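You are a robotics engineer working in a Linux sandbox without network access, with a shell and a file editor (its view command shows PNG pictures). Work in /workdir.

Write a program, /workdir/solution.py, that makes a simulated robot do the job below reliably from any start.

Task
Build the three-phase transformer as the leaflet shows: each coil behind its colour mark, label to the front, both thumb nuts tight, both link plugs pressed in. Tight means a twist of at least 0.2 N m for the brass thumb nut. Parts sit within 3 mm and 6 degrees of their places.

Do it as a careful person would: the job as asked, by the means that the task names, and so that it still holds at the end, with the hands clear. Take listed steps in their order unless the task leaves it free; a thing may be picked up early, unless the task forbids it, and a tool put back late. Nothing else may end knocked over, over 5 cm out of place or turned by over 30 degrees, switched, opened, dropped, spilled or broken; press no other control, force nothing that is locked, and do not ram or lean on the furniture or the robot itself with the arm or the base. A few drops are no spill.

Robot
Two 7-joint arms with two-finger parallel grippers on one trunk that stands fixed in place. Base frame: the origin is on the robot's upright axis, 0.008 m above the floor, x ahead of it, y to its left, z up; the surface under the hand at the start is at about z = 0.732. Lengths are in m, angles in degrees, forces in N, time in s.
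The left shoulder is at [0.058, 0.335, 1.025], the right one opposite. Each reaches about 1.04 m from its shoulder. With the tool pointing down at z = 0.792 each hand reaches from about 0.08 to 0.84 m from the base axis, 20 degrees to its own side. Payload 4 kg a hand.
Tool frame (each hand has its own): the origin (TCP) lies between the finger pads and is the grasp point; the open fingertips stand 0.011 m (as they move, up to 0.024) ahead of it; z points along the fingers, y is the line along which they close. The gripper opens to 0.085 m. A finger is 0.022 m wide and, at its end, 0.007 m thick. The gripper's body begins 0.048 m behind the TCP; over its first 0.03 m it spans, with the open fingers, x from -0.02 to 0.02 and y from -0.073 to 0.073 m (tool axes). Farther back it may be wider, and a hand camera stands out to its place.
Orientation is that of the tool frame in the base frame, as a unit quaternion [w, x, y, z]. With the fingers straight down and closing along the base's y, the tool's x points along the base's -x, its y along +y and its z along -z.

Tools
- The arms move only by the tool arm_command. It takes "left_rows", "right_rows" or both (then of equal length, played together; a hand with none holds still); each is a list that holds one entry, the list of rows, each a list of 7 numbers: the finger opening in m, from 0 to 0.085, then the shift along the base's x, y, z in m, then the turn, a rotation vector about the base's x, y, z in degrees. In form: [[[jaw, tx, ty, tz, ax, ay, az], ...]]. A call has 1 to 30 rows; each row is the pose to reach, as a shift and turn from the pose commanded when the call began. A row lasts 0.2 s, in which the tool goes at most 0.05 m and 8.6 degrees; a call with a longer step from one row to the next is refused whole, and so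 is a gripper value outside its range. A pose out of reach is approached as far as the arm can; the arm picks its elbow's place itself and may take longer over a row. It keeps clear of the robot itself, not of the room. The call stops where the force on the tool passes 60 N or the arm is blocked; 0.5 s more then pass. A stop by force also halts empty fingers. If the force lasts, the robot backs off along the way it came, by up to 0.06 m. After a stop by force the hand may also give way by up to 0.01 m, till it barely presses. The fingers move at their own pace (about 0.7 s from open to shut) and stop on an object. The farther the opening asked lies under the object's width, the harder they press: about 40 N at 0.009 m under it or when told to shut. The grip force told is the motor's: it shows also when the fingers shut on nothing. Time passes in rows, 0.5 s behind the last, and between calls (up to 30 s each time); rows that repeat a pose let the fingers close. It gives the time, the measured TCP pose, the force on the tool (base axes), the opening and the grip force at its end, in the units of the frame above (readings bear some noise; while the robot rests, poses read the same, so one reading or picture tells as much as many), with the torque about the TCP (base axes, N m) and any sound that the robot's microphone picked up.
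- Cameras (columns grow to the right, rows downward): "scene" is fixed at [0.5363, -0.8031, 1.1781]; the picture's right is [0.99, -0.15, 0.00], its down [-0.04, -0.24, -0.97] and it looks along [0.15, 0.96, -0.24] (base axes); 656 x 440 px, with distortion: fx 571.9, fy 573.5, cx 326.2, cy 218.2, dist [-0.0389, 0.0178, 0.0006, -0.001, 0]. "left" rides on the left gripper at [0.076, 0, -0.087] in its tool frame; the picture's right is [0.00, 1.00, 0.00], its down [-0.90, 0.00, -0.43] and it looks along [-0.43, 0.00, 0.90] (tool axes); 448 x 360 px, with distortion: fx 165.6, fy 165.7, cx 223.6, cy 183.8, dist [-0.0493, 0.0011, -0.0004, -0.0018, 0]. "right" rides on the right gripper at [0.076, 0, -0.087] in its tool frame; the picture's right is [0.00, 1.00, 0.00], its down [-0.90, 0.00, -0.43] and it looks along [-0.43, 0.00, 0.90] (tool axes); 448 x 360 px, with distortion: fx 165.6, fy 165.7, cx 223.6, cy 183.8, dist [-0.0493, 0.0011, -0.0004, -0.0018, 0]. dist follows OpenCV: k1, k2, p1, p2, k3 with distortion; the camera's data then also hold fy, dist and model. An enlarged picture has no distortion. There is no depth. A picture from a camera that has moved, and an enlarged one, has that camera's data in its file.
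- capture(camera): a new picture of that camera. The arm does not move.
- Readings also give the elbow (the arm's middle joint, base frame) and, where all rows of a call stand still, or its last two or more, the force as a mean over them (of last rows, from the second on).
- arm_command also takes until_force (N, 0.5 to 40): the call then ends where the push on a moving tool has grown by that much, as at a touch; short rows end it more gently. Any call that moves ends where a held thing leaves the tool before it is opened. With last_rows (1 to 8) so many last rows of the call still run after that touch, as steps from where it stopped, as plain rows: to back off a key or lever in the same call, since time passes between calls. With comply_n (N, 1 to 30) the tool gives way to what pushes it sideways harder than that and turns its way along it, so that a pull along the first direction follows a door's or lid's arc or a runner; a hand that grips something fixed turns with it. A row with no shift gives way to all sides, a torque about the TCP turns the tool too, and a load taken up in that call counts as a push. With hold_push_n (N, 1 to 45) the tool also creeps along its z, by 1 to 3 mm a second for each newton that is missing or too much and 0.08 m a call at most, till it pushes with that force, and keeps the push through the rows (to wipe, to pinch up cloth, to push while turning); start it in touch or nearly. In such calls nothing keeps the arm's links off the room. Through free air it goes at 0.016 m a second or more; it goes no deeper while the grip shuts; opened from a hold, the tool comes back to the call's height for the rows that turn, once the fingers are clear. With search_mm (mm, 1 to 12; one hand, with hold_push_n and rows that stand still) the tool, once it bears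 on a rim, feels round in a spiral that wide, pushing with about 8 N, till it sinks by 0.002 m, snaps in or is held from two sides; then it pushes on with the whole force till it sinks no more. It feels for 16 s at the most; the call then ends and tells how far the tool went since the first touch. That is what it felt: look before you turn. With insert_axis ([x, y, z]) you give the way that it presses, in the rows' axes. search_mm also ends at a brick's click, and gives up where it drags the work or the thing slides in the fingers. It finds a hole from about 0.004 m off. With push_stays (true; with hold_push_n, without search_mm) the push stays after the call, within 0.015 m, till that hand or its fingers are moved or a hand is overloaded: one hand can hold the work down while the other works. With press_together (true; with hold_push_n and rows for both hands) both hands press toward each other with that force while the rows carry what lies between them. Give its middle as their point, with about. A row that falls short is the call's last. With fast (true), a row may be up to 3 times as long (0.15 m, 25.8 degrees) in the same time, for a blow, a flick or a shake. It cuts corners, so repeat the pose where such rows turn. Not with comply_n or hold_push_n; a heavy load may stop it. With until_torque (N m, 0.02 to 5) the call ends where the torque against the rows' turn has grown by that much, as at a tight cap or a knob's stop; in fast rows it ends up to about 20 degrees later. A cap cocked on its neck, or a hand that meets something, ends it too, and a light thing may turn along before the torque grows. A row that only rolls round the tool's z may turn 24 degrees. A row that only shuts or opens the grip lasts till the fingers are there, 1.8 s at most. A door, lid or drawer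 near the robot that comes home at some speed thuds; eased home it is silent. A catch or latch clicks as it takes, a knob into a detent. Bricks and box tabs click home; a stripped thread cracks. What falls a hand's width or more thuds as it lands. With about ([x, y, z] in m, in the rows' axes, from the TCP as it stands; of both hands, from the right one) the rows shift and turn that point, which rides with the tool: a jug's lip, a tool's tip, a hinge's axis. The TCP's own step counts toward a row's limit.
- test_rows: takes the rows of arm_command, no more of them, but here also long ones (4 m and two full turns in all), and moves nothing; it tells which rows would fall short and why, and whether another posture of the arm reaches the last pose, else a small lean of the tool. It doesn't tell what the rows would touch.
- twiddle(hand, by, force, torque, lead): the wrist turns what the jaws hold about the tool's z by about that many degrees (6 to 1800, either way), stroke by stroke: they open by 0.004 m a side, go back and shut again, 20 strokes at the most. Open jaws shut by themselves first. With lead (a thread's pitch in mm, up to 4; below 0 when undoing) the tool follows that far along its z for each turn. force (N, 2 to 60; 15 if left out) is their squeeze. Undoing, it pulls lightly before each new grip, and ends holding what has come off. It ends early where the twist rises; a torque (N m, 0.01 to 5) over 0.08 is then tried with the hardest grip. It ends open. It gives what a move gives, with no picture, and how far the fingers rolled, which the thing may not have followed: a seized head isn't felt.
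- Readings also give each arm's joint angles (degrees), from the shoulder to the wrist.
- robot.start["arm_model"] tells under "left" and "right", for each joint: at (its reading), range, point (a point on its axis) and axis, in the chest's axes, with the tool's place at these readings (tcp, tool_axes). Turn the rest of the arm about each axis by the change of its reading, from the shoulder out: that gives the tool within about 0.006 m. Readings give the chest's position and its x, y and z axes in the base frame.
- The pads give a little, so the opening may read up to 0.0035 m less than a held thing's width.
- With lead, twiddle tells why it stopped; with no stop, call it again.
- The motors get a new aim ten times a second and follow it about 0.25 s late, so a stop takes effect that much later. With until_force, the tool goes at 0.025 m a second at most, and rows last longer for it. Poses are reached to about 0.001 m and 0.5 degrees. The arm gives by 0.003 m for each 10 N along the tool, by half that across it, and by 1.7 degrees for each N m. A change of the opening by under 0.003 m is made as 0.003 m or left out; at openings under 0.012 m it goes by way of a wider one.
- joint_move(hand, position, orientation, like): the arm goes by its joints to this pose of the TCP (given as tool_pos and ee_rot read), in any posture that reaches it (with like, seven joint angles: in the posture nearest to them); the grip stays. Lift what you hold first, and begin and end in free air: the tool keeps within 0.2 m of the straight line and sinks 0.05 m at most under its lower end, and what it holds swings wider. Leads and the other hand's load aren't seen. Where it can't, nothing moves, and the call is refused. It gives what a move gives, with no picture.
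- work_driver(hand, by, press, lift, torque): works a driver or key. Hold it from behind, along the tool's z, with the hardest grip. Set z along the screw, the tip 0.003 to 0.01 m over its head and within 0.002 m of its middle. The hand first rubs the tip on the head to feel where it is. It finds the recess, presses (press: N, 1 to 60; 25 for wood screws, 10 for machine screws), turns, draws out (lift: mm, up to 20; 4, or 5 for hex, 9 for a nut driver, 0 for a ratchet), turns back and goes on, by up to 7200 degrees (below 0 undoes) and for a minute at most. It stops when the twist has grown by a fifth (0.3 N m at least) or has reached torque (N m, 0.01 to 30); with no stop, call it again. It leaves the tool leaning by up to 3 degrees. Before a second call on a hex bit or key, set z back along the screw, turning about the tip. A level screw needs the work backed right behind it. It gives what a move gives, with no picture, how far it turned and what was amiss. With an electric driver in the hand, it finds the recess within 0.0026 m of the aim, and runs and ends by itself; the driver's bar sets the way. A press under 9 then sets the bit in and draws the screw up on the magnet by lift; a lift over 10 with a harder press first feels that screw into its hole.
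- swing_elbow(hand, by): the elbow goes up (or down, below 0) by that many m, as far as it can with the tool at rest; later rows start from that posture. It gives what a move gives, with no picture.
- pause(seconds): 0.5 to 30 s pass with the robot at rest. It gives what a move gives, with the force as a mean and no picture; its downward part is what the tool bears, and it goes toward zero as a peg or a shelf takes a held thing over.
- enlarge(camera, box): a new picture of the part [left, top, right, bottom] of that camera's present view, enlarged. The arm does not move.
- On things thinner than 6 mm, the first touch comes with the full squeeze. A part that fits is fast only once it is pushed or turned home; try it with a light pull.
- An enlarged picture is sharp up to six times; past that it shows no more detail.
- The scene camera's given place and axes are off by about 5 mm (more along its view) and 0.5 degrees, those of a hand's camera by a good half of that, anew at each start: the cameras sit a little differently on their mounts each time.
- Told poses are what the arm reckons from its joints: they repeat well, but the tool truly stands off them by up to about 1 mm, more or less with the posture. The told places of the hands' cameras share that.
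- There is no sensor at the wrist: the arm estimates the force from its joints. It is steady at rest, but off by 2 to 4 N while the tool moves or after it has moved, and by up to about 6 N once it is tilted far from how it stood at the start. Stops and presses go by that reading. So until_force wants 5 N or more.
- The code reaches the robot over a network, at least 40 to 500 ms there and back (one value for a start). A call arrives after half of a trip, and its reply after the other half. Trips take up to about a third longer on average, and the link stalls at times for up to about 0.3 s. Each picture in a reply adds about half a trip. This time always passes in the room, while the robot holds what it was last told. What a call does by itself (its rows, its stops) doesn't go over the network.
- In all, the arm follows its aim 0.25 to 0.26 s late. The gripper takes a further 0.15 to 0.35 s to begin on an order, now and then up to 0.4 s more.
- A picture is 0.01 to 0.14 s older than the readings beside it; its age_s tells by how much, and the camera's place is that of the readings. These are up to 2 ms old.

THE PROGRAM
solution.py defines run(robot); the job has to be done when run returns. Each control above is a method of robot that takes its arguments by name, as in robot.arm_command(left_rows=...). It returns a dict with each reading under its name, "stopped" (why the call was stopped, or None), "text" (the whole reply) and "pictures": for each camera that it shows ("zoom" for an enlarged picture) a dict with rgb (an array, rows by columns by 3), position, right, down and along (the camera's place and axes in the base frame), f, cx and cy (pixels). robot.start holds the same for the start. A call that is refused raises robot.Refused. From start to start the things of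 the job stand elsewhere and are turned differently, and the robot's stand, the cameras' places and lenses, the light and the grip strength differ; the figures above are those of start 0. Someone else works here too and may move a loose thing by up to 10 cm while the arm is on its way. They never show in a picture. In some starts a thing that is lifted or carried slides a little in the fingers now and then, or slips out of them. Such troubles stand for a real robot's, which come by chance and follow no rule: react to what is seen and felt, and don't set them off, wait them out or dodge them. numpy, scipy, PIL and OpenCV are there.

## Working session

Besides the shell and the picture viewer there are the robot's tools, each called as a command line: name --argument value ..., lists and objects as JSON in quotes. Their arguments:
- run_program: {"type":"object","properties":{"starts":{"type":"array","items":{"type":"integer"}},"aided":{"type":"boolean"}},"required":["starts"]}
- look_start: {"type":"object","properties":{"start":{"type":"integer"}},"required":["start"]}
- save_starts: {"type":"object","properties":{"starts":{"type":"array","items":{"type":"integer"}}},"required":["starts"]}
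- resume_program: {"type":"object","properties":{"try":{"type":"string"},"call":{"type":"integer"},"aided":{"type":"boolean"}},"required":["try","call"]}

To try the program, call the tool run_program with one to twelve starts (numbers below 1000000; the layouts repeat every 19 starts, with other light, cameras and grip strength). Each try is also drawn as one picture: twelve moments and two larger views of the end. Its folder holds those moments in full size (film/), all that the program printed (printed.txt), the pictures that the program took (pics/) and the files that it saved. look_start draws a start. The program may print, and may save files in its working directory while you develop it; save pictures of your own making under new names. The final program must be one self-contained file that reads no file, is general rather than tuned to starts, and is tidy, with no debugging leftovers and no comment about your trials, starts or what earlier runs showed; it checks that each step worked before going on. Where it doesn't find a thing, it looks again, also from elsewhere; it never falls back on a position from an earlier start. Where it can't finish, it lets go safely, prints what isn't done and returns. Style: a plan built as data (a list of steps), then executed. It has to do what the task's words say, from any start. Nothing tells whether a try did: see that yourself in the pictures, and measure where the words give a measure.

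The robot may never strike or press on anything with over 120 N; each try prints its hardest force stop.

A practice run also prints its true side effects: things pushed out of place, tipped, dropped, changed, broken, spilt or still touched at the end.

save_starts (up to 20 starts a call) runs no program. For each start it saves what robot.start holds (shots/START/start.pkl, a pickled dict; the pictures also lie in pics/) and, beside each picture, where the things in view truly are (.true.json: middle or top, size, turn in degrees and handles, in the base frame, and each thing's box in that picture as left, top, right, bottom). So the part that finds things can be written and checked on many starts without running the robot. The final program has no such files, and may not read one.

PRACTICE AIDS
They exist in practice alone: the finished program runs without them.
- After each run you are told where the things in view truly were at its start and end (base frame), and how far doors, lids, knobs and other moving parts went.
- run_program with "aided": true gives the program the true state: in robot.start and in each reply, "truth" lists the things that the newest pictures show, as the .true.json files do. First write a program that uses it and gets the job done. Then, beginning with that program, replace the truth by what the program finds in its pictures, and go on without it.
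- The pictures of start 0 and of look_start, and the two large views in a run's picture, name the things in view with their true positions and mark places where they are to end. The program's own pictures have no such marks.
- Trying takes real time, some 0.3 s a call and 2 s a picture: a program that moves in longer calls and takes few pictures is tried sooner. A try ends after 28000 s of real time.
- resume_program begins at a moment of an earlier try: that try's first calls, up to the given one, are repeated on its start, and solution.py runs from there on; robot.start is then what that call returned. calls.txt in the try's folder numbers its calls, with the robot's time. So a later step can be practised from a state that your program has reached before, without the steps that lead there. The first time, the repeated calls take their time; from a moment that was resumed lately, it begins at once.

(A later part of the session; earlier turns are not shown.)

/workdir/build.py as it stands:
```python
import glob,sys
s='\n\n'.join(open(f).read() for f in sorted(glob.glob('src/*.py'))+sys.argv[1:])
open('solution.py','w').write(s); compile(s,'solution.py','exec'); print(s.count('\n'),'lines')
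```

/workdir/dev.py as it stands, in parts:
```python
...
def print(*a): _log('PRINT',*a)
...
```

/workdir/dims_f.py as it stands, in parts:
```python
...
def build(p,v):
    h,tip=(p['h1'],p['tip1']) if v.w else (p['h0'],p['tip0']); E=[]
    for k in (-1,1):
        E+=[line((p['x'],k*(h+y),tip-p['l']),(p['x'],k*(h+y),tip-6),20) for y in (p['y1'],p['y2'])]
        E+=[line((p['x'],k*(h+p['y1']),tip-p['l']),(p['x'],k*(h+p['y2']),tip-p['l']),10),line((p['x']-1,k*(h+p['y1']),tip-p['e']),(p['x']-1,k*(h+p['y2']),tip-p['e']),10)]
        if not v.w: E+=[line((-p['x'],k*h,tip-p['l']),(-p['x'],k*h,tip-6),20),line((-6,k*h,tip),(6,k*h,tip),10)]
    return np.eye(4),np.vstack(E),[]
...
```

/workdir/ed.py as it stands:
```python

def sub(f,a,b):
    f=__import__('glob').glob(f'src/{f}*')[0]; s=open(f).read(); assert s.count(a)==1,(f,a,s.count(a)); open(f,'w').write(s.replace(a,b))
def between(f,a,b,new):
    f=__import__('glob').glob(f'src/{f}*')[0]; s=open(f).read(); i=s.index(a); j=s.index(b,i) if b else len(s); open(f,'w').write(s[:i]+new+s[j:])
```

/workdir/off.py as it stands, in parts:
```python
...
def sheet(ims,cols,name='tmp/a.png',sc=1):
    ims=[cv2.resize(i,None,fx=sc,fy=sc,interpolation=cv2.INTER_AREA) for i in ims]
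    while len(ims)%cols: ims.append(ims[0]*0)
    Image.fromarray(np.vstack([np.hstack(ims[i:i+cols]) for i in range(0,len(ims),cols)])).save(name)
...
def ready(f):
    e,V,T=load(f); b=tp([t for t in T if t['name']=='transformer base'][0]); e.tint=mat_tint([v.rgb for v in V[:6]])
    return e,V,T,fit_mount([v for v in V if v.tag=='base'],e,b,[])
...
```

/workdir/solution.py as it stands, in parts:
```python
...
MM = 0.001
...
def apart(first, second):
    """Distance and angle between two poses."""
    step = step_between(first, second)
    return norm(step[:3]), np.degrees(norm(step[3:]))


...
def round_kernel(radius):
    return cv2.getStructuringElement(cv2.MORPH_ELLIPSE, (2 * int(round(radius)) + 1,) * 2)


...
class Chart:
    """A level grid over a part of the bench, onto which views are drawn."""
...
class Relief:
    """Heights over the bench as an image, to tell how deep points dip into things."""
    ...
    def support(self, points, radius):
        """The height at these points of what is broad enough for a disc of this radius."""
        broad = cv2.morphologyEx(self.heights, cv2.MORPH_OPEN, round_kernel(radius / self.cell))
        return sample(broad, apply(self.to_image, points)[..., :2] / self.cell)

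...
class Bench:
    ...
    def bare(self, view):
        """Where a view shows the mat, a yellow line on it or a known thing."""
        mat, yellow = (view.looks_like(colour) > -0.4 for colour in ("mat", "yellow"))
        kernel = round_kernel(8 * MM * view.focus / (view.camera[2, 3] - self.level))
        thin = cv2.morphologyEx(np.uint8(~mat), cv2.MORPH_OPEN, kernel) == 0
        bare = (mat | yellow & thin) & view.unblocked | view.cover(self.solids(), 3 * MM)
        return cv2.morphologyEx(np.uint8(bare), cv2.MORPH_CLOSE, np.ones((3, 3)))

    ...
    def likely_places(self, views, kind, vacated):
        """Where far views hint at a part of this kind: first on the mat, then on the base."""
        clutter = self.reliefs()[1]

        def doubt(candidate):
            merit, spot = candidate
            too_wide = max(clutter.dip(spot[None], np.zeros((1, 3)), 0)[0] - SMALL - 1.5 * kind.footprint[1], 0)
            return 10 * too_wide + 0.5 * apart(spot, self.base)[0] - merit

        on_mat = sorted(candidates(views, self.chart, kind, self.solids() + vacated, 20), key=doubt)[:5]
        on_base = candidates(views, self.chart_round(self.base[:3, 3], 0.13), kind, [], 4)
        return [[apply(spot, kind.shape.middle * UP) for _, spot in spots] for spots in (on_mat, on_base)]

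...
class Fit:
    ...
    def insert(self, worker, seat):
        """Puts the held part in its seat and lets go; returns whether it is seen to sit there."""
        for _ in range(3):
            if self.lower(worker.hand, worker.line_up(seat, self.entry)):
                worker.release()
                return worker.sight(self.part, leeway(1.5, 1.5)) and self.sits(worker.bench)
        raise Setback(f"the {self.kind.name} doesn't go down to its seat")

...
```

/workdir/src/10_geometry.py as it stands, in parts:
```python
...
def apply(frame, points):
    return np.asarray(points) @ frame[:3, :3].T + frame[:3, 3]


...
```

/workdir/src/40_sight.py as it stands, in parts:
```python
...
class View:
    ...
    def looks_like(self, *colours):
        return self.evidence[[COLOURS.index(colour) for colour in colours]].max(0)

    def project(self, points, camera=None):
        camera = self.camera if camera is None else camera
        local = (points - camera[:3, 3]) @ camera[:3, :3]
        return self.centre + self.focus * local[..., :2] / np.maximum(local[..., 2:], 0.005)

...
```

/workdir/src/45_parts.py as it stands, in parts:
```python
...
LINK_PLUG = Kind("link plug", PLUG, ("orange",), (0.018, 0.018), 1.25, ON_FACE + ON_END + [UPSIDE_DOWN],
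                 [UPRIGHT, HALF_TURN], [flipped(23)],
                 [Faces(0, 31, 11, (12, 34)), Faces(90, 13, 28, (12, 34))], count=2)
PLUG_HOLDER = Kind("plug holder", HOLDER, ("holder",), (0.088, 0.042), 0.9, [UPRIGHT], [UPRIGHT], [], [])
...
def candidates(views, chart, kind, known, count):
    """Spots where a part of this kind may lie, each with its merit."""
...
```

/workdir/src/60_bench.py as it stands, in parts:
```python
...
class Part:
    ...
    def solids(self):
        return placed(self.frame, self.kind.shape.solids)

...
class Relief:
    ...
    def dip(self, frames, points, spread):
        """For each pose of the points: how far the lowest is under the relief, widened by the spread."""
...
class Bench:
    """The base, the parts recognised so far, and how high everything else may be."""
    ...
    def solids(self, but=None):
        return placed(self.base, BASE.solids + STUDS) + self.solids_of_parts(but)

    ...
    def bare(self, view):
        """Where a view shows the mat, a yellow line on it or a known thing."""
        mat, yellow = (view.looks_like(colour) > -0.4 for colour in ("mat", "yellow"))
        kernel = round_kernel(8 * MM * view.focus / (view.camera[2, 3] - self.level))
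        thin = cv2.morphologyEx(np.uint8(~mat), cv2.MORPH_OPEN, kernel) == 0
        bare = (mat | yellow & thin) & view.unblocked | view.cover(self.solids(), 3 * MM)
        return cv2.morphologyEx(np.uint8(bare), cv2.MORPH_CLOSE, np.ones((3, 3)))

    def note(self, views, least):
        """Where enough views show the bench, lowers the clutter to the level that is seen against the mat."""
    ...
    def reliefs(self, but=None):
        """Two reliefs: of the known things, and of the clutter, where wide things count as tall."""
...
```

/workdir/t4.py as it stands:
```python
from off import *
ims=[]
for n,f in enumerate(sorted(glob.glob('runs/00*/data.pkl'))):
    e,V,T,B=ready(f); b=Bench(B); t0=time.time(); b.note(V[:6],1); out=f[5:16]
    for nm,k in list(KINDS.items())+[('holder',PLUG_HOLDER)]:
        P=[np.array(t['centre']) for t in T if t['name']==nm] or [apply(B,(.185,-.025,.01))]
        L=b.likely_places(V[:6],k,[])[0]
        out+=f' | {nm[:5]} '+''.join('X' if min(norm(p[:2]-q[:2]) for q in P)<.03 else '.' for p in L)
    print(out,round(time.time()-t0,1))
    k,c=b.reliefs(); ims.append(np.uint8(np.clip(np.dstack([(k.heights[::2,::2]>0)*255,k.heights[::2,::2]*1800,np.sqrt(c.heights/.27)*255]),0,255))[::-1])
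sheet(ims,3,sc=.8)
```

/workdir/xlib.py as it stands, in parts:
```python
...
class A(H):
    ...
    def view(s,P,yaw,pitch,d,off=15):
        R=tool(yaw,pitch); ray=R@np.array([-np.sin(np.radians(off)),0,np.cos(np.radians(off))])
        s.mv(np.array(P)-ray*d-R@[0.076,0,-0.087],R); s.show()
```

View /workdir/tmp/a.png

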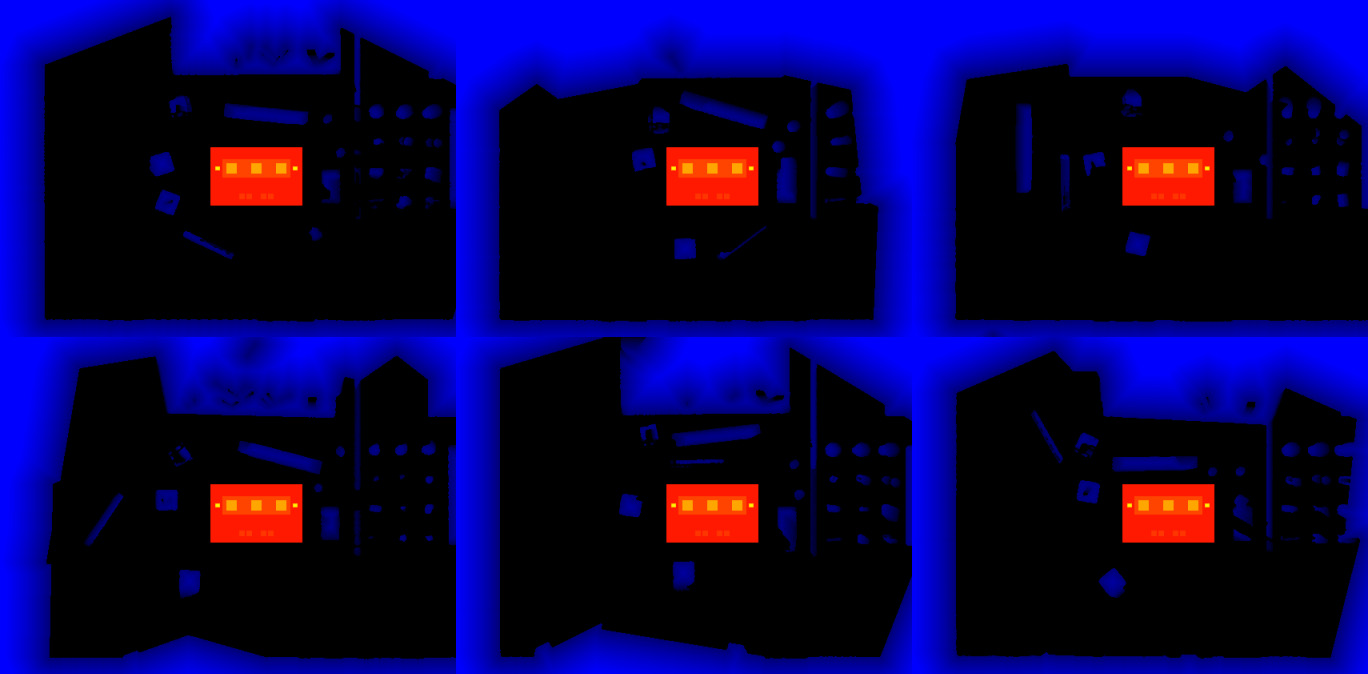

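```bash
cd /workdir && cat > t5.py <<'EOF'
from off import *
ims=[]
for n,f in enumerate(sorted(glob.glob('runs/00*/data.pkl'))):
    if n not in (0,2,3): continue
    e,V,T,B=ready(f); b=Bench(B); b.note(V[:6],1)
    v=min(V[:6],key=lambda v:norm(v.project(apply(B,(.2,0,0)))-v.size/2))
    ims+= [v.rgb,v.rgb*(1-b.bare(v))[...,None],np.uint8(np.dstack([v.looks_like(c) for c in ('yellow','mat','holder')])*127+127)]
    for k in (PLUG_HOLDER,LINK_PLUG):
      print(f,k.name,[(round(float(m),2),np.round(apply(inv(B),s[:3,3])[:2]*1e3).tolist(),round(float(b.reliefs()[1].dip(s[None],np.zeros((1,3)),0)[0]),2)) for m,s in candidates(V[:6],b.chart,k,b.solids(),20)][:20])
sheet(ims,3,sc=1)
EOF
python3 t5.py
```

```text
runs/007_start15/data.pkl plug holder [(0.69, [132.0, 368.0], 0.15), (0.63, [184.0, -24.0], 0.05), (0.63, [432.0, -374.0], 0.09), (0.62, [172.0, 270.0], 0.08), (0.55, [498.0, 128.0], 0.09), (0.55, [334.0, -374.0], 0.09), (0.54, [14.0, 270.0], 0.09), (0.53, [108.0, 270.0], 0.09), (0.53, [-140.0, 332.0], 0.2), (0.52, [-550.0, 222.0], 0.09), (0.51, [-568.0, -326.0], 0.13), (0.49, [-172.0, 270.0], 0.09), (0.48, [-108.0, 268.0], 0.08), (0.48, [498.0, -58.0], 0.07), (0.44, [-550.0, -234.0], 0.1), (0.44, [-550.0, 14.0], 0.09), (0.44, [-550.0, 122.0], 0.09), (0.43, [-550.0, -298.0], 0.09), (0.42, [-616.0, 30.0], 0.22), (0.41, [-34.0, -366.0], 0.07)]
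runs/007_start15/data.pkl link plug [(0.83, [-66.0, 308.0], 0.1), (0.81, [-34.0, 302.0], 0.08), (0.74, [182.0, -2.0], 0.07), (0.67, [146.0, -142.0], 0.05), (0.46, [196.0, -2.0], 0.05), (0.41, [430.0, 16.0], 0.07), (0.25, [142.0, -128.0], 0.04), (0.22, [284.0, 16.0], 0.05), (0.16, [-248.0, -72.0], 0.06)]
runs/009_start0/data.pkl plug holder [(0.77, [-548.0, -310.0], 0.09), (0.69, [-550.0, -202.0], 0.09), (0.68, [-542.0, -92.0], 0.08), (0.67, [-204.0, 262.0], 0.08), (0.61, [-138.0, 266.0], 0.09), (0.55, [-18.0, 274.0], 0.1), (0.46, [498.0, -38.0], 0.09), (0.43, [186.0, -26.0], 0.07), (0.42, [-74.0, 262.0], 0.08), (0.42, [498.0, 72.0], 0.09), (0.34, [416.0, -372.0], 0.08), (0.3, [-20.0, -398.0], 0.13), (0.3, [-540.0, -30.0], 0.07), (0.3, [338.0, 166.0], 0.0), (0.29, [498.0, -372.0], 0.08), (0.29, [-294.0, -400.0], 0.13), (0.23, [206.0, -374.0], 0.09), (0.22, [470.0, 90.0], 0.0), (0.19, [-210.0, -394.0], 0.12), (0.19, [-324.0, -392.0], 0.12)]
runs/009_start0/data.pkl link plug [(0.78, [368.0, -58.0], 0.07), (0.73, [432.0, 18.0], 0.07), (0.67, [186.0, -30.0], 0.07), (0.61, [190.0, 0.0], 0.07), (0.59, [200.0, -30.0], 0.05), (0.53, [176.0, 2.0], 0.07), (0.37, [288.0, 14.0], 0.06), (0.35, [306.0, 14.0], 0.05), (0.32, [432.0, 4.0], 0.06), (0.29, [-174.0, 48.0], 0.08), (0.26, [194.0, -16.0], 0.06), (0.16, [366.0, -72.0], 0.0)]
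runs/009_start11/data.pkl plug holder [(0.67, [462.0, 272.0], 0.12), (0.63, [172.0, 328.0], 0.14), (0.54, [-210.0, 292.0], 0.09), (0.54, [498.0, 126.0], 0.09), (0.54, [162.0, 252.0], 0.08), (0.54, [-74.0, 392.0], 0.16), (0.54, [110.0, 334.0], 0.15), (0.52, [-202.0, 374.0], 0.13), (0.51, [498.0, -38.0], 0.09), (0.5, [42.0, 392.0], 0.16), (0.5, [252.0, -394.0], 0.12), (0.47, [10.0, 260.0], 0.09), (0.46, [98.0, 256.0], 0.09), (0.43, [-134.0, 264.0], 0.09), (0.4, [188.0, -26.0], 0.07), (0.4, [-150.0, 328.0], 0.14), (0.39, [-46.0, 370.0], 0.12), (0.38, [424.0, -400.0], 0.13), (0.37, [-468.0, -386.0], 0.1), (0.35, [-140.0, 376.0], 0.19)]
runs/009_start11/data.pkl link plug [(0.88, [-116.0, 348.0], 0.11), (0.73, [430.0, 12.0], 0.07), (0.7, [366.0, -60.0], 0.06), (0.66, [174.0, -32.0], 0.05), (0.65, [-68.0, 294.0], 0.07), (0.64, [188.0, -0.0], 0.07), (0.61, [188.0, -32.0], 0.07), (0.54, [290.0, 16.0], 0.05), (0.53, [304.0, 14.0], 0.05), (0.45, [174.0, -0.0], 0.06), (0.37, [18.0, 344.0], 0.14), (0.32, [430.0, 26.0], 0.0), (0.28, [368.0, -74.0], 0.0), (0.27, [-34.0, 288.0], 0.06), (0.22, [430.0, -2.0], 0.0), (0.21, [-104.0, 296.0], 0.1), (0.2, [-102.0, 348.0], 0.1), (0.19, [158.0, 62.0], 0.03), (0.19, [-130.0, 348.0], 0.13), (0.18, [176.0, -18.0], 0.04)]
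```

View /workdir/tmp/a.png

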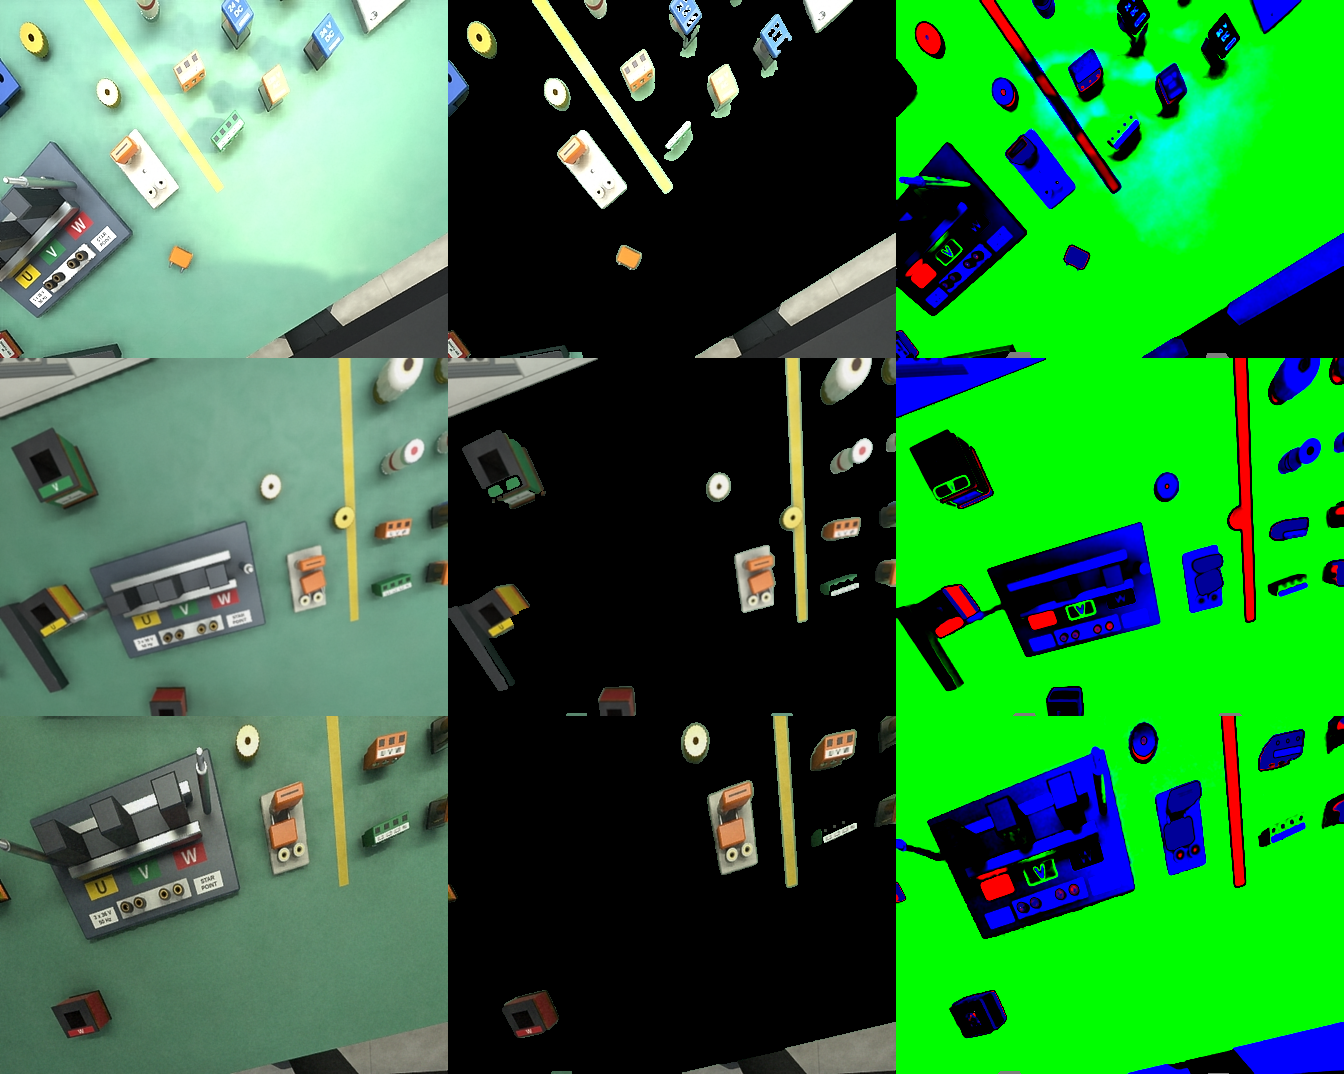

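```bash
cd /workdir && cat > /tmp/e.py <<'EOF'
import sys; sys.path.insert(0,'.')
from ed import *
sub('60','round_kernel(8 * MM * view.focus','round_kernel(10.5 * MM * view.focus')
between('60','        clutter = self.reliefs()[1]\n','        on_mat =','''        crowded = Relief(self.origin, Chart.CELL, cv2.blur(np.float32(self.clutter > 0), (70, 70)))

        def doubt(candidate):
            merit, spot = candidate
            return crowded.support(spot[None, :3, 3], 0)[0] + apart(spot, self.base)[0] - merit

''')
EOF
python3 /tmp/e.py; python3 t4.py
cat > mk.sh <<'EOF'
#!/bin/bash
# mk.sh [words...] : dev build, optionally only the steps naming these words
python3 build.py dev.py
if [ $# -gt 0 ]; then printf "ONLY=(%s); FAKE=%s\n" "$(printf "'%s'," "$@")" "${FAKE:-True}" >> solution.py; fi
EOF
chmod +x mk.sh; ./mk.sh plug; tail -2 solution.py
```

```text
007_start15 | iron  X.... | clamp X | brass .XX.. | link  XXXX. | yello XX... | green XX | red c X.... | holde X.... 3.5
008_start10 | iron  X.... | clamp X.. | brass XX... | link  .XXXX | yello X.. | green X.X | red c XX. | holde X.... 3.2
009_start0/ | iron  X.... | clamp X. | brass XX... | link  .XXXX | yello X. | green X | red c XX. | holde X.... 3.3
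009_start11 | iron  X.... | clamp X.. | brass XX... | link  .XX.X | yello X... | green X.. | red c X... | holde X.... 3.3
009_start18 | iron  X.... | clamp X. | brass XX... | link  XX..X | yello XX... | green XX | red c X.. | holde X.... 3.1
009_start5/ | iron  X.... | clamp X.. | brass XX... | link  XXX.. | yello X.X.. | green X... | red c X.... | holde X.... 3.3
1732 lines
    _print(_LOG[-1][-300:],'| setbacks',sum('Could not' in l for l in _LOG),'real',round(_time.time()-t0))
ONLY=('plug',); FAKE=True
```

run_program --starts '[0,5,11,15]' --aided true

```text
start 0: the program ran to its end; ended at 219 s after 121 calls; force stops 0; side effects: none; picture: runs/015_start0/film.png
truly, at the start (base frame, m): yellow coil middle [0.697, 0.554, 0.758], turned -66.0 degrees; green coil middle [0.857, 0.495, 0.758], turned -74.0 degrees; red coil middle [0.524, 0.407, 0.758], turned -92.0 degrees; iron yoke middle [0.635, 0.615, 0.744], turned 14.0 degrees; clamp bar middle [0.696, 0.732, 0.74], turned -168.0 degrees; brass thumb nut middle [0.834, 0.241, 0.74], turned -91.0 degrees; link plug middle [0.714, 0.174, 0.747], turned 113.0 degrees; brass thumb nut middle [0.796, 0.143, 0.74], turned -116.0 degrees; link plug middle [0.744, 0.187, 0.759], turned -78.0 degrees; green terminal block middle [0.709, 0.064, 0.747], turned -72.0 degrees; green practice plug middle [0.189, 0.733, 0.739], turned 12.0 degrees; orange plug-in relay middle [0.723, 0.0, 0.753], turned -84.0 degrees
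truly, at the end (base frame, m): yellow coil middle [0.697, 0.554, 0.758], turned -66.0 degrees; green coil middle [0.857, 0.495, 0.758], turned -74.0 degrees; red coil middle [0.524, 0.407, 0.758], turned -92.0 degrees; iron yoke middle [0.635, 0.615, 0.744], turned 14.0 degrees; clamp bar middle [0.696, 0.732, 0.74], turned -168.0 degrees; brass thumb nut middle [0.834, 0.241, 0.74], turned -91.0 degrees; link plug middle [0.662, 0.331, 0.769], turned 102.0 degrees; brass thumb nut middle [0.796, 0.143, 0.74], turned -116.0 degrees; link plug middle [0.651, 0.384, 0.769], turned -78.0 degrees; green practice plug middle [0.189, 0.733, 0.739], turned 12.0 degrees
[121 p52 t219] PRINT The transformer is built. | setbacks 0 real 169

start 5: the program ran to its end; ended at 570 s after 265 calls; force stops 0; side effects: none; picture: runs/015_start5/film.png
truly, at the start (base frame, m): yellow coil middle [0.648, 0.367, 0.772], turned -102.0 degrees; green coil middle [0.764, 0.365, 0.772], turned -118.0 degrees; red coil middle [0.421, 0.316, 0.772], turned -52.0 degrees; iron yoke middle [0.788, 0.461, 0.758], turned -152.0 degrees; clamp bar middle [0.712, 0.201, 0.754], turned -92.0 degrees; brass thumb nut middle [0.686, 0.057, 0.754], turned -96.0 degrees; link plug middle [0.529, -0.013, 0.773], turned -92.0 degrees; brass thumb nut middle [0.684, -0.012, 0.754], turned -98.0 degrees; link plug middle [0.606, -0.008, 0.759], turned 54.0 degrees; green terminal block middle [0.515, -0.125, 0.761], turned -86.0 degrees; orange plug-in relay middle [0.512, -0.191, 0.767], turned -98.0 degrees; orange terminal block middle [0.587, -0.128, 0.761], turned -99.0 degrees; blue plug-in relay middle [0.51, -0.255, 0.767], turned -84.0 degrees; blue plug-in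 relay middle [0.584, -0.194, 0.767], turned -87.0 degrees; transformer base middle [0.587, 0.17, 0.814], turned -92.0 degrees; fuse cartridge middle [0.66, -0.133, 0.771], turned -92.0 degrees
truly, at the end (base frame, m): yellow coil middle [0.648, 0.367, 0.772], turned -102.0 degrees; green coil middle [0.764, 0.365, 0.772], turned -118.0 degrees; red coil middle [0.49, 0.336, 0.772], turned -50.0 degrees; iron yoke middle [0.788, 0.461, 0.758], turned -152.0 degrees; clamp bar middle [0.712, 0.201, 0.754], turned -92.0 degrees; brass thumb nut middle [0.686, 0.057, 0.754], turned -96.0 degrees; link plug middle [0.536, 0.145, 0.783], turned 88.0 degrees; brass thumb nut middle [0.684, -0.012, 0.754], turned -98.0 degrees; link plug middle [0.538, 0.199, 0.783], turned 88.0 degrees; green practice plug middle [0.176, 0.651, 0.753], turned -2.0 degrees; blue plug-in relay middle [0.51, -0.255, 0.767], turned -84.0 degrees; orange plug-in relay middle [0.582, -0.258, 0.767], turned -102.0 degrees; orange plug-in relay middle [0.512, -0.191, 0.767], turned -98.0 degrees
[265 p100 t570] PRINT The transformer is built. | setbacks 3 real 408

start 11: the program ran to its end; ended at 376 s after 181 calls; force stops 0; side effects: none; picture: runs/015_start11/film.png
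truly, at the start (base frame, m): yellow coil middle [0.561, 0.621, 0.759], turned -79.0 degrees; green coil middle [0.675, 0.613, 0.759], turned 135.0 degrees; red coil middle [0.374, 0.526, 0.759], turned -81.0 degrees; iron yoke middle [0.482, 0.761, 0.745], turned 158.0 degrees; clamp bar middle [0.723, 0.367, 0.74], turned -93.0 degrees; brass thumb nut middle [0.667, 0.257, 0.741], turned -171.0 degrees; link plug middle [0.587, 0.218, 0.747], turned -78.0 degrees; brass thumb nut middle [0.767, 0.223, 0.741], turned -48.0 degrees; link plug middle [0.611, 0.216, 0.759], turned -78.0 degrees; transformer base middle [0.573, 0.398, 0.8], turned -78.0 degrees; orange plug-in relay middle [0.589, 0.029, 0.753], turned -84.0 degrees; green terminal block middle [0.575, 0.094, 0.748], turned -72.0 degrees; blue plug-in relay middle [0.602, -0.034, 0.753], turned -70.0 degrees; blue plug-in relay middle [0.659, 0.044, 0.753], turned -73.0 degrees; orange terminal block middle [0.646, 0.108, 0.748], turned -85.0 degrees; orange plug-in relay middle [0.672, -0.019, 0.753], turned -88.0 degrees
truly, at the end (base frame, m): yellow coil middle [0.561, 0.621, 0.759], turned -79.0 degrees; green coil middle [0.675, 0.613, 0.759], turned 135.0 degrees; red coil middle [0.374, 0.526, 0.759], turned -81.0 degrees; iron yoke middle [0.482, 0.761, 0.745], turned 158.0 degrees; clamp bar middle [0.723, 0.367, 0.74], turned -93.0 degrees; brass thumb nut middle [0.667, 0.257, 0.741], turned -171.0 degrees; link plug middle [0.35, 0.343, 0.739], turned -81.0 degrees; brass thumb nut middle [0.767, 0.223, 0.741], turned -48.0 degrees; link plug middle [0.519, 0.414, 0.77], turned -78.0 degrees; transformer base middle [0.573, 0.398, 0.8], turned -78.0 degrees; green terminal block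 middle [0.575, 0.094, 0.748], turned -72.0 degrees; orange terminal block middle [0.646, 0.108, 0.748], turned -85.0 degrees; orange plug-in relay middle [0.589, 0.029, 0.753], turned -84.0 degrees; fuse cartridge middle [0.718, 0.121, 0.758], turned -78.0 degrees
[181 p64 t375] PRINT Not done: press the right link plug in | setbacks 14 real 244

start 15: the program ran to its end; ended at 321 s after 170 calls; force stops 0; side effects: none; picture: runs/015_start15/film.png
truly, at the start (base frame, m): yellow coil middle [0.642, 0.484, 0.764], turned -72.0 degrees; green coil middle [0.782, 0.437, 0.764], turned -77.0 degrees; red coil middle [0.546, 0.469, 0.764], turned -20.0 degrees; iron yoke middle [0.443, 0.37, 0.75], turned 65.0 degrees; clamp bar middle [0.768, 0.227, 0.745], turned 85.0 degrees; brass thumb nut middle [0.674, 0.04, 0.746], turned 133.0 degrees; link plug middle [0.471, 0.104, 0.744], turned 26.0 degrees; brass thumb nut middle [0.757, 0.072, 0.746], turned -89.0 degrees; link plug middle [0.615, 0.063, 0.764], turned -89.0 degrees; transformer base middle [0.613, 0.248, 0.805], turned -89.0 degrees; blue plug-in relay middle [0.558, -0.181, 0.758], turned -81.0 degrees
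truly, at the end (base frame, m): yellow coil middle [0.642, 0.484, 0.764], turned -72.0 degrees; green coil middle [0.782, 0.437, 0.764], turned -77.0 degrees; red coil middle [0.546, 0.469, 0.764], turned -20.0 degrees; iron yoke middle [0.443, 0.37, 0.75], turned 65.0 degrees; clamp bar middle [0.768, 0.227, 0.745], turned 85.0 degrees; brass thumb nut middle [0.674, 0.04, 0.746], turned 133.0 degrees; link plug middle [0.563, 0.274, 0.775], turned 91.0 degrees; brass thumb nut middle [0.757, 0.072, 0.746], turned -89.0 degrees; link plug middle [0.564, 0.22, 0.774], turned -89.0 degrees; green practice plug middle [0.18, 0.708, 0.744], turned 1.0 degrees
[170 p76 t320] PRINT The transformer is built. | setbacks 1 real 216
```

```bash
cd /workdir; cat > lg.sh <<'EOF'
#!/bin/bash
# short log: drops poor recognitions and base fits
grep -vE "recognise [a-z ]+ (-|0\.[0-7])|    base |grip .* 0\.[0-9] F" runs/$1/log.txt | sed -E 's/ +/ /g; s/\[ /[/g; s/arm_command//; s/until_force/uf/; s/ \(left hand\)//; s/step\(tool\)/st/; s/ M \[.*//; s/recognise/rec/; s/follow/fol/; s/link plug/plug/; s/thumb nut/nut/; s/at \[[^]]*\] err/err/' | uniq | cut -c1-${2:-170}
EOF
chmod +x lg.sh; ./lg.sh 015_start11 | head -70
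```

```text
[0 p0 t0] ===== find the transformer base
[13 p6 t22] survey
[25 p12 t44] mount left [0.96, -0.74, 4.14, 0.09, -0.05, -0.45] base [572.6 398.8 732.7] -78.0 0.13
[25 p12 t44] ===== skip
[25 p12 t44] ===== find the plugs' holder
[29 p14 t53] rec plug holder 0.85 col 0.38 at [585.5 210.8 740.9] yaw 12 tilt 0
[37 p18 t68] rec plug holder 0.87 col 0.51 at [622. -123.8 740.5] yaw -81 tilt 0
[49 p24 t92] survey
[53 p26 t100] rec plug holder 0.94 col 0.39 at [584.8 211.9 731.9] yaw -168 tilt 2
[53 p26 t100] ===== press the left plug in
[57 p28 t106] rec plug 1.80 col 0.94 err [-0.4 1.1 0.7] dyaw -180 tilt 90/90
[57 p28 t106] rec plug 1.23 col 0.67 err [1.3 -6.7 1.5] dyaw -127 tilt 90/0
[57 p28 t106] rec plug 1.29 col 0.67 err [1.2 -6.8 2.6] dyaw 155 tilt 90/0
[57 p28 t106] rec plug 1.80 col 0.94 err [-0.4 1.1 0.7] dyaw -180 tilt 90/90
[57 p28 t106] rec plug 1.77 col 0.84 err [-0.7 1.9 0.5] dyaw -0 tilt 0/0
[57 p28 t106] rec plug 1.26 col 0.65 err [1.2 -6.8 2.4] dyaw -20 tilt 90/0
[57 p28 t106] leg left last tips [-0. 1.6 17.2] w 0.031 | pick lean 15 roll -156 tipped 0 | put lean 15 roll -178 1.5s
[60 p29 t121] fol plug 1.76 col 0.90 st [-0.3 -0.5 0.1 -0.1 -0. 0.1] err [-0.3 1.5 0.5] dyaw -0 tilt 0/0
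[63 p29 t128] grip 19.0 -> 30.8 47.7 F [2. 0.5 1.1]
[67 p31 t135] fol plug 1.68 col 0.79 st [-0.1 -0. -0.1 0.6 0. -0.1] err [-0.6 0.3 -0.2] dyaw -0 tilt 0/1
[71 p34 t138] fol plug 1.68 col 0.78 st [-0.4 0. 0.3 0. -0.4 0. ] err [-0.1 1.2 -0.3] dyaw -0 tilt 0/0
[74 p35 t143]  {'uf': 40} | stop: row 10: TOUCH | {'heard': 'snap'} [513.8 413. 792. ] F [-0.8, -1.0, 3.1]
[74 p35 t143] lower gap 0.2
[77 p36 t147] fol plug 1.76 col 0.90 st [0.5 0.4 -0.4 -0.1 0.9 0. ] err [-1. 0.6 -0.3] dyaw -0 tilt 0/0
[77 p36 t147] sits True [0.1 -0.1 0.4 -0.2 0. -0.1]
[77 p36 t147] ===== press the right plug in
[82 p38 t157] rec plug 1.87 col 0.97 err [-0.4 1.1 0.2] dyaw -180 tilt 90/90
[82 p38 t157] rec plug 1.89 col 0.97 err [-0.4 1.1 0.2] dyaw 0 tilt 90/90
[82 p38 t157] leg left last tips [0. -2.4 19.8] w 0.031 | pick lean 52 roll 25 tipped 0 | put lean 37 roll -171 4.0s
[84 p39 t168] fol plug 1.84 col 0.92 st [0.5 0.8 0. -0. 0. -0.1] err [0.1 0.4 0.6] dyaw 0 tilt 90/90
[86 p39 t174]  {'uf': 8} | stop: row 16: TOUCH | [567.2 212.8 763.2] F [0.3, -0.7, 0.7]
[86 p39 t174] PRINT Could not press the right plug in: the fingers met something on their way to the link plug
[92 p41 t184] rec plug 1.87 col 0.97 err [-0.4 1. 0.7] dyaw -180 tilt 90/90
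[92 p41 t184] rec plug 1.87 col 0.97 err [-0.4 1. 0.4] dyaw 0 tilt 90/90
[92 p41 t184] rec plug 1.87 col 0.96 err [-0.4 1. 0. ] dyaw -180 tilt 90/90
[92 p41 t184] rec plug 1.88 col 0.97 err [-0.4 1. 0.4] dyaw 0 tilt 90/90
[92 p41 t184] leg left last tips [0. -2.4 19.8] w 0.031 | pick lean 52 roll 25 tipped 0 | put lean 37 roll -171 3.1s
[94 p42 t195] fol plug 1.87 col 0.91 st [0.4 0.6 0. 0. -0.1 -0. ] err [0. 0.4 0.7] dyaw 0 tilt 90/90
[97 p42 t202] grip 19.0 -> 37.3 47.9 F [1.8 -4.1 6.2]
[97 p42 t202] PRINT Could not press the right plug in: the fingers missed the link plug
[103 p44 t213] rec plug 1.87 col 0.97 err [-1. 1.7 0.2] dyaw -0 tilt 90/90
[103 p44 t213] rec plug 1.87 col 0.97 err [-1. 1.7 0.3] dyaw 180 tilt 90/90
[103 p44 t213] rec plug 1.87 col 0.97 err [-1. 1.7 0.1] dyaw 180 tilt 90/90
[103 p44 t213] leg left last tips [0. -2.3 17. ] w 0.031 | pick lean 60 roll 26 tipped 0 | put lean 30 roll -171 3.2s
[105 p45 t223] fol plug 1.64 col 0.88 st [0.3 0.7 0.1 0.2 0.2 -0. ] err [-0.6 1.1 0.4] dyaw 180 tilt 90/90
[108 p45 t230] grip 19.0 -> 32.4 47.8 F [2. -1. 1.4]
[113 p47 t240] fol plug 1.47 col 0.82 st [-0.9 -0. 4.2 0.5 4.5 0.6] err [-0.2 0.6 -0.4] dyaw 179 tilt 5/0
[117 p50 t243] fol plug 1.65 col 0.89 st [3.9 -0.1 9.9 0.8 14.8 0.5] err [0.2 0.6 -0.5] dyaw 179 tilt 14/12
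[118 p51 t243] PRINT Could not press the right plug in: the link plug has slid too far in the fingers
[123 p53 t255] fol plug 1.84 col 0.93 st [-0.5 0.1 0.9 -0.4 1.6 -0.2] err [0.1 0.9 -0.7] dyaw 180 tilt 58/53
[125 p53 t259]  {'uf': 6} | stop: row 9: TOUCH | [342.3 350.1 783.9] F [0.2, -0.2, 0.7]
[131 p55 t268] rec plug 1.78 col 0.97 err [-0.8 1.5 0.6] dyaw -0 tilt 90/90
[131 p55 t268] rec plug 1.77 col 0.97 err [-0.8 1.5 0.6] dyaw 180 tilt 90/90
[131 p55 t268] leg left via [372.6 371.8 739.2] tilt 90 tips [0. -4. 23.] w 0.031 | pick lean 0 roll 6 tipped 0 | put lean 0 roll 69 3.5s
[133 p56 t276] fol plug 1.74 col 0.95 st [0.5 0.5 -0.4 0. 0.2 -0.1] err [-0.3 1. 1. ] dyaw -0 tilt 90/90
[136 p56 t283] grip 19.0 -> 30.8 47.9 F [0.1 -1.6 2.2]
[137 p56 t285]  {} | stop: row 6: the held thing left the tool | [344.4 350.4 804.1] F [0.9, 0.6, 0.1]
[137 p56 t285] PRINT Could not press the right plug in: a move ended early (stopped in row 6: the held thing left the tool; the commanded pose is now the measured one)
[143 p58 t293] rec plug 1.78 col 0.97 err [0.1 0.9 0.5] dyaw -0 tilt 90/90
[143 p58 t293] rec plug 1.78 col 0.97 err [0.1 0.9 0.5] dyaw 180 tilt 90/90
[143 p58 t293] rec plug 1.78 col 0.97 err [0.1 0.9 0.5] dyaw -0 tilt 90/90
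[143 p58 t293] leg right last tips [0. -1.7 24. ] w 0.031 | pick lean 30 roll -60 tipped 0 | put lean 60 roll 135 3.1s
[160 p64 t341] mount right [-2.23, 4.38, -1.31, 0.03, -0.24, -0.12] base [572.9 398.5 732.9] -78.2 0.15
[161 p64 t346]  {} | stop: None | {'right hand out of reach, approached as far as the arm can': 'row 5 (row 5: the arm would meet the other arm; short by 0.034 m and 1.0 
[161 p64 t346] PRINT Could not press the right plug in: a move ended early (out of reach: row 5 (row 5: the arm would meet the other arm; short by 0.034 m and 1.0 degrees
[164 p64 t353]  {} | stop: None | {'right hand out of reach, approached as far as the arm can': 'row 3 (row 3: the arm would meet the other arm; short by 0.032 m and 4.0 
[164 p64 t353] PRINT Could not press the right plug in: a move ended early (out of reach: row 3 (row 3: the arm would meet the other arm; short by 0.032 m and 4.0 degrees
[167 p64 t359]  {} | stop: None | {'right hand out of reach, approached as far as the arm can': 'row 3 (row 3: the arm would meet the other arm; short by 0.031 m and 4.0 
[167 p64 t359] PRINT Could not press the right plug in: a move ended early (out of reach: row 3 (row 3: the arm would meet the other arm; short by 0.031 m and 4.0 degrees
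[167 p64 t359] ===== take the hands clear
```

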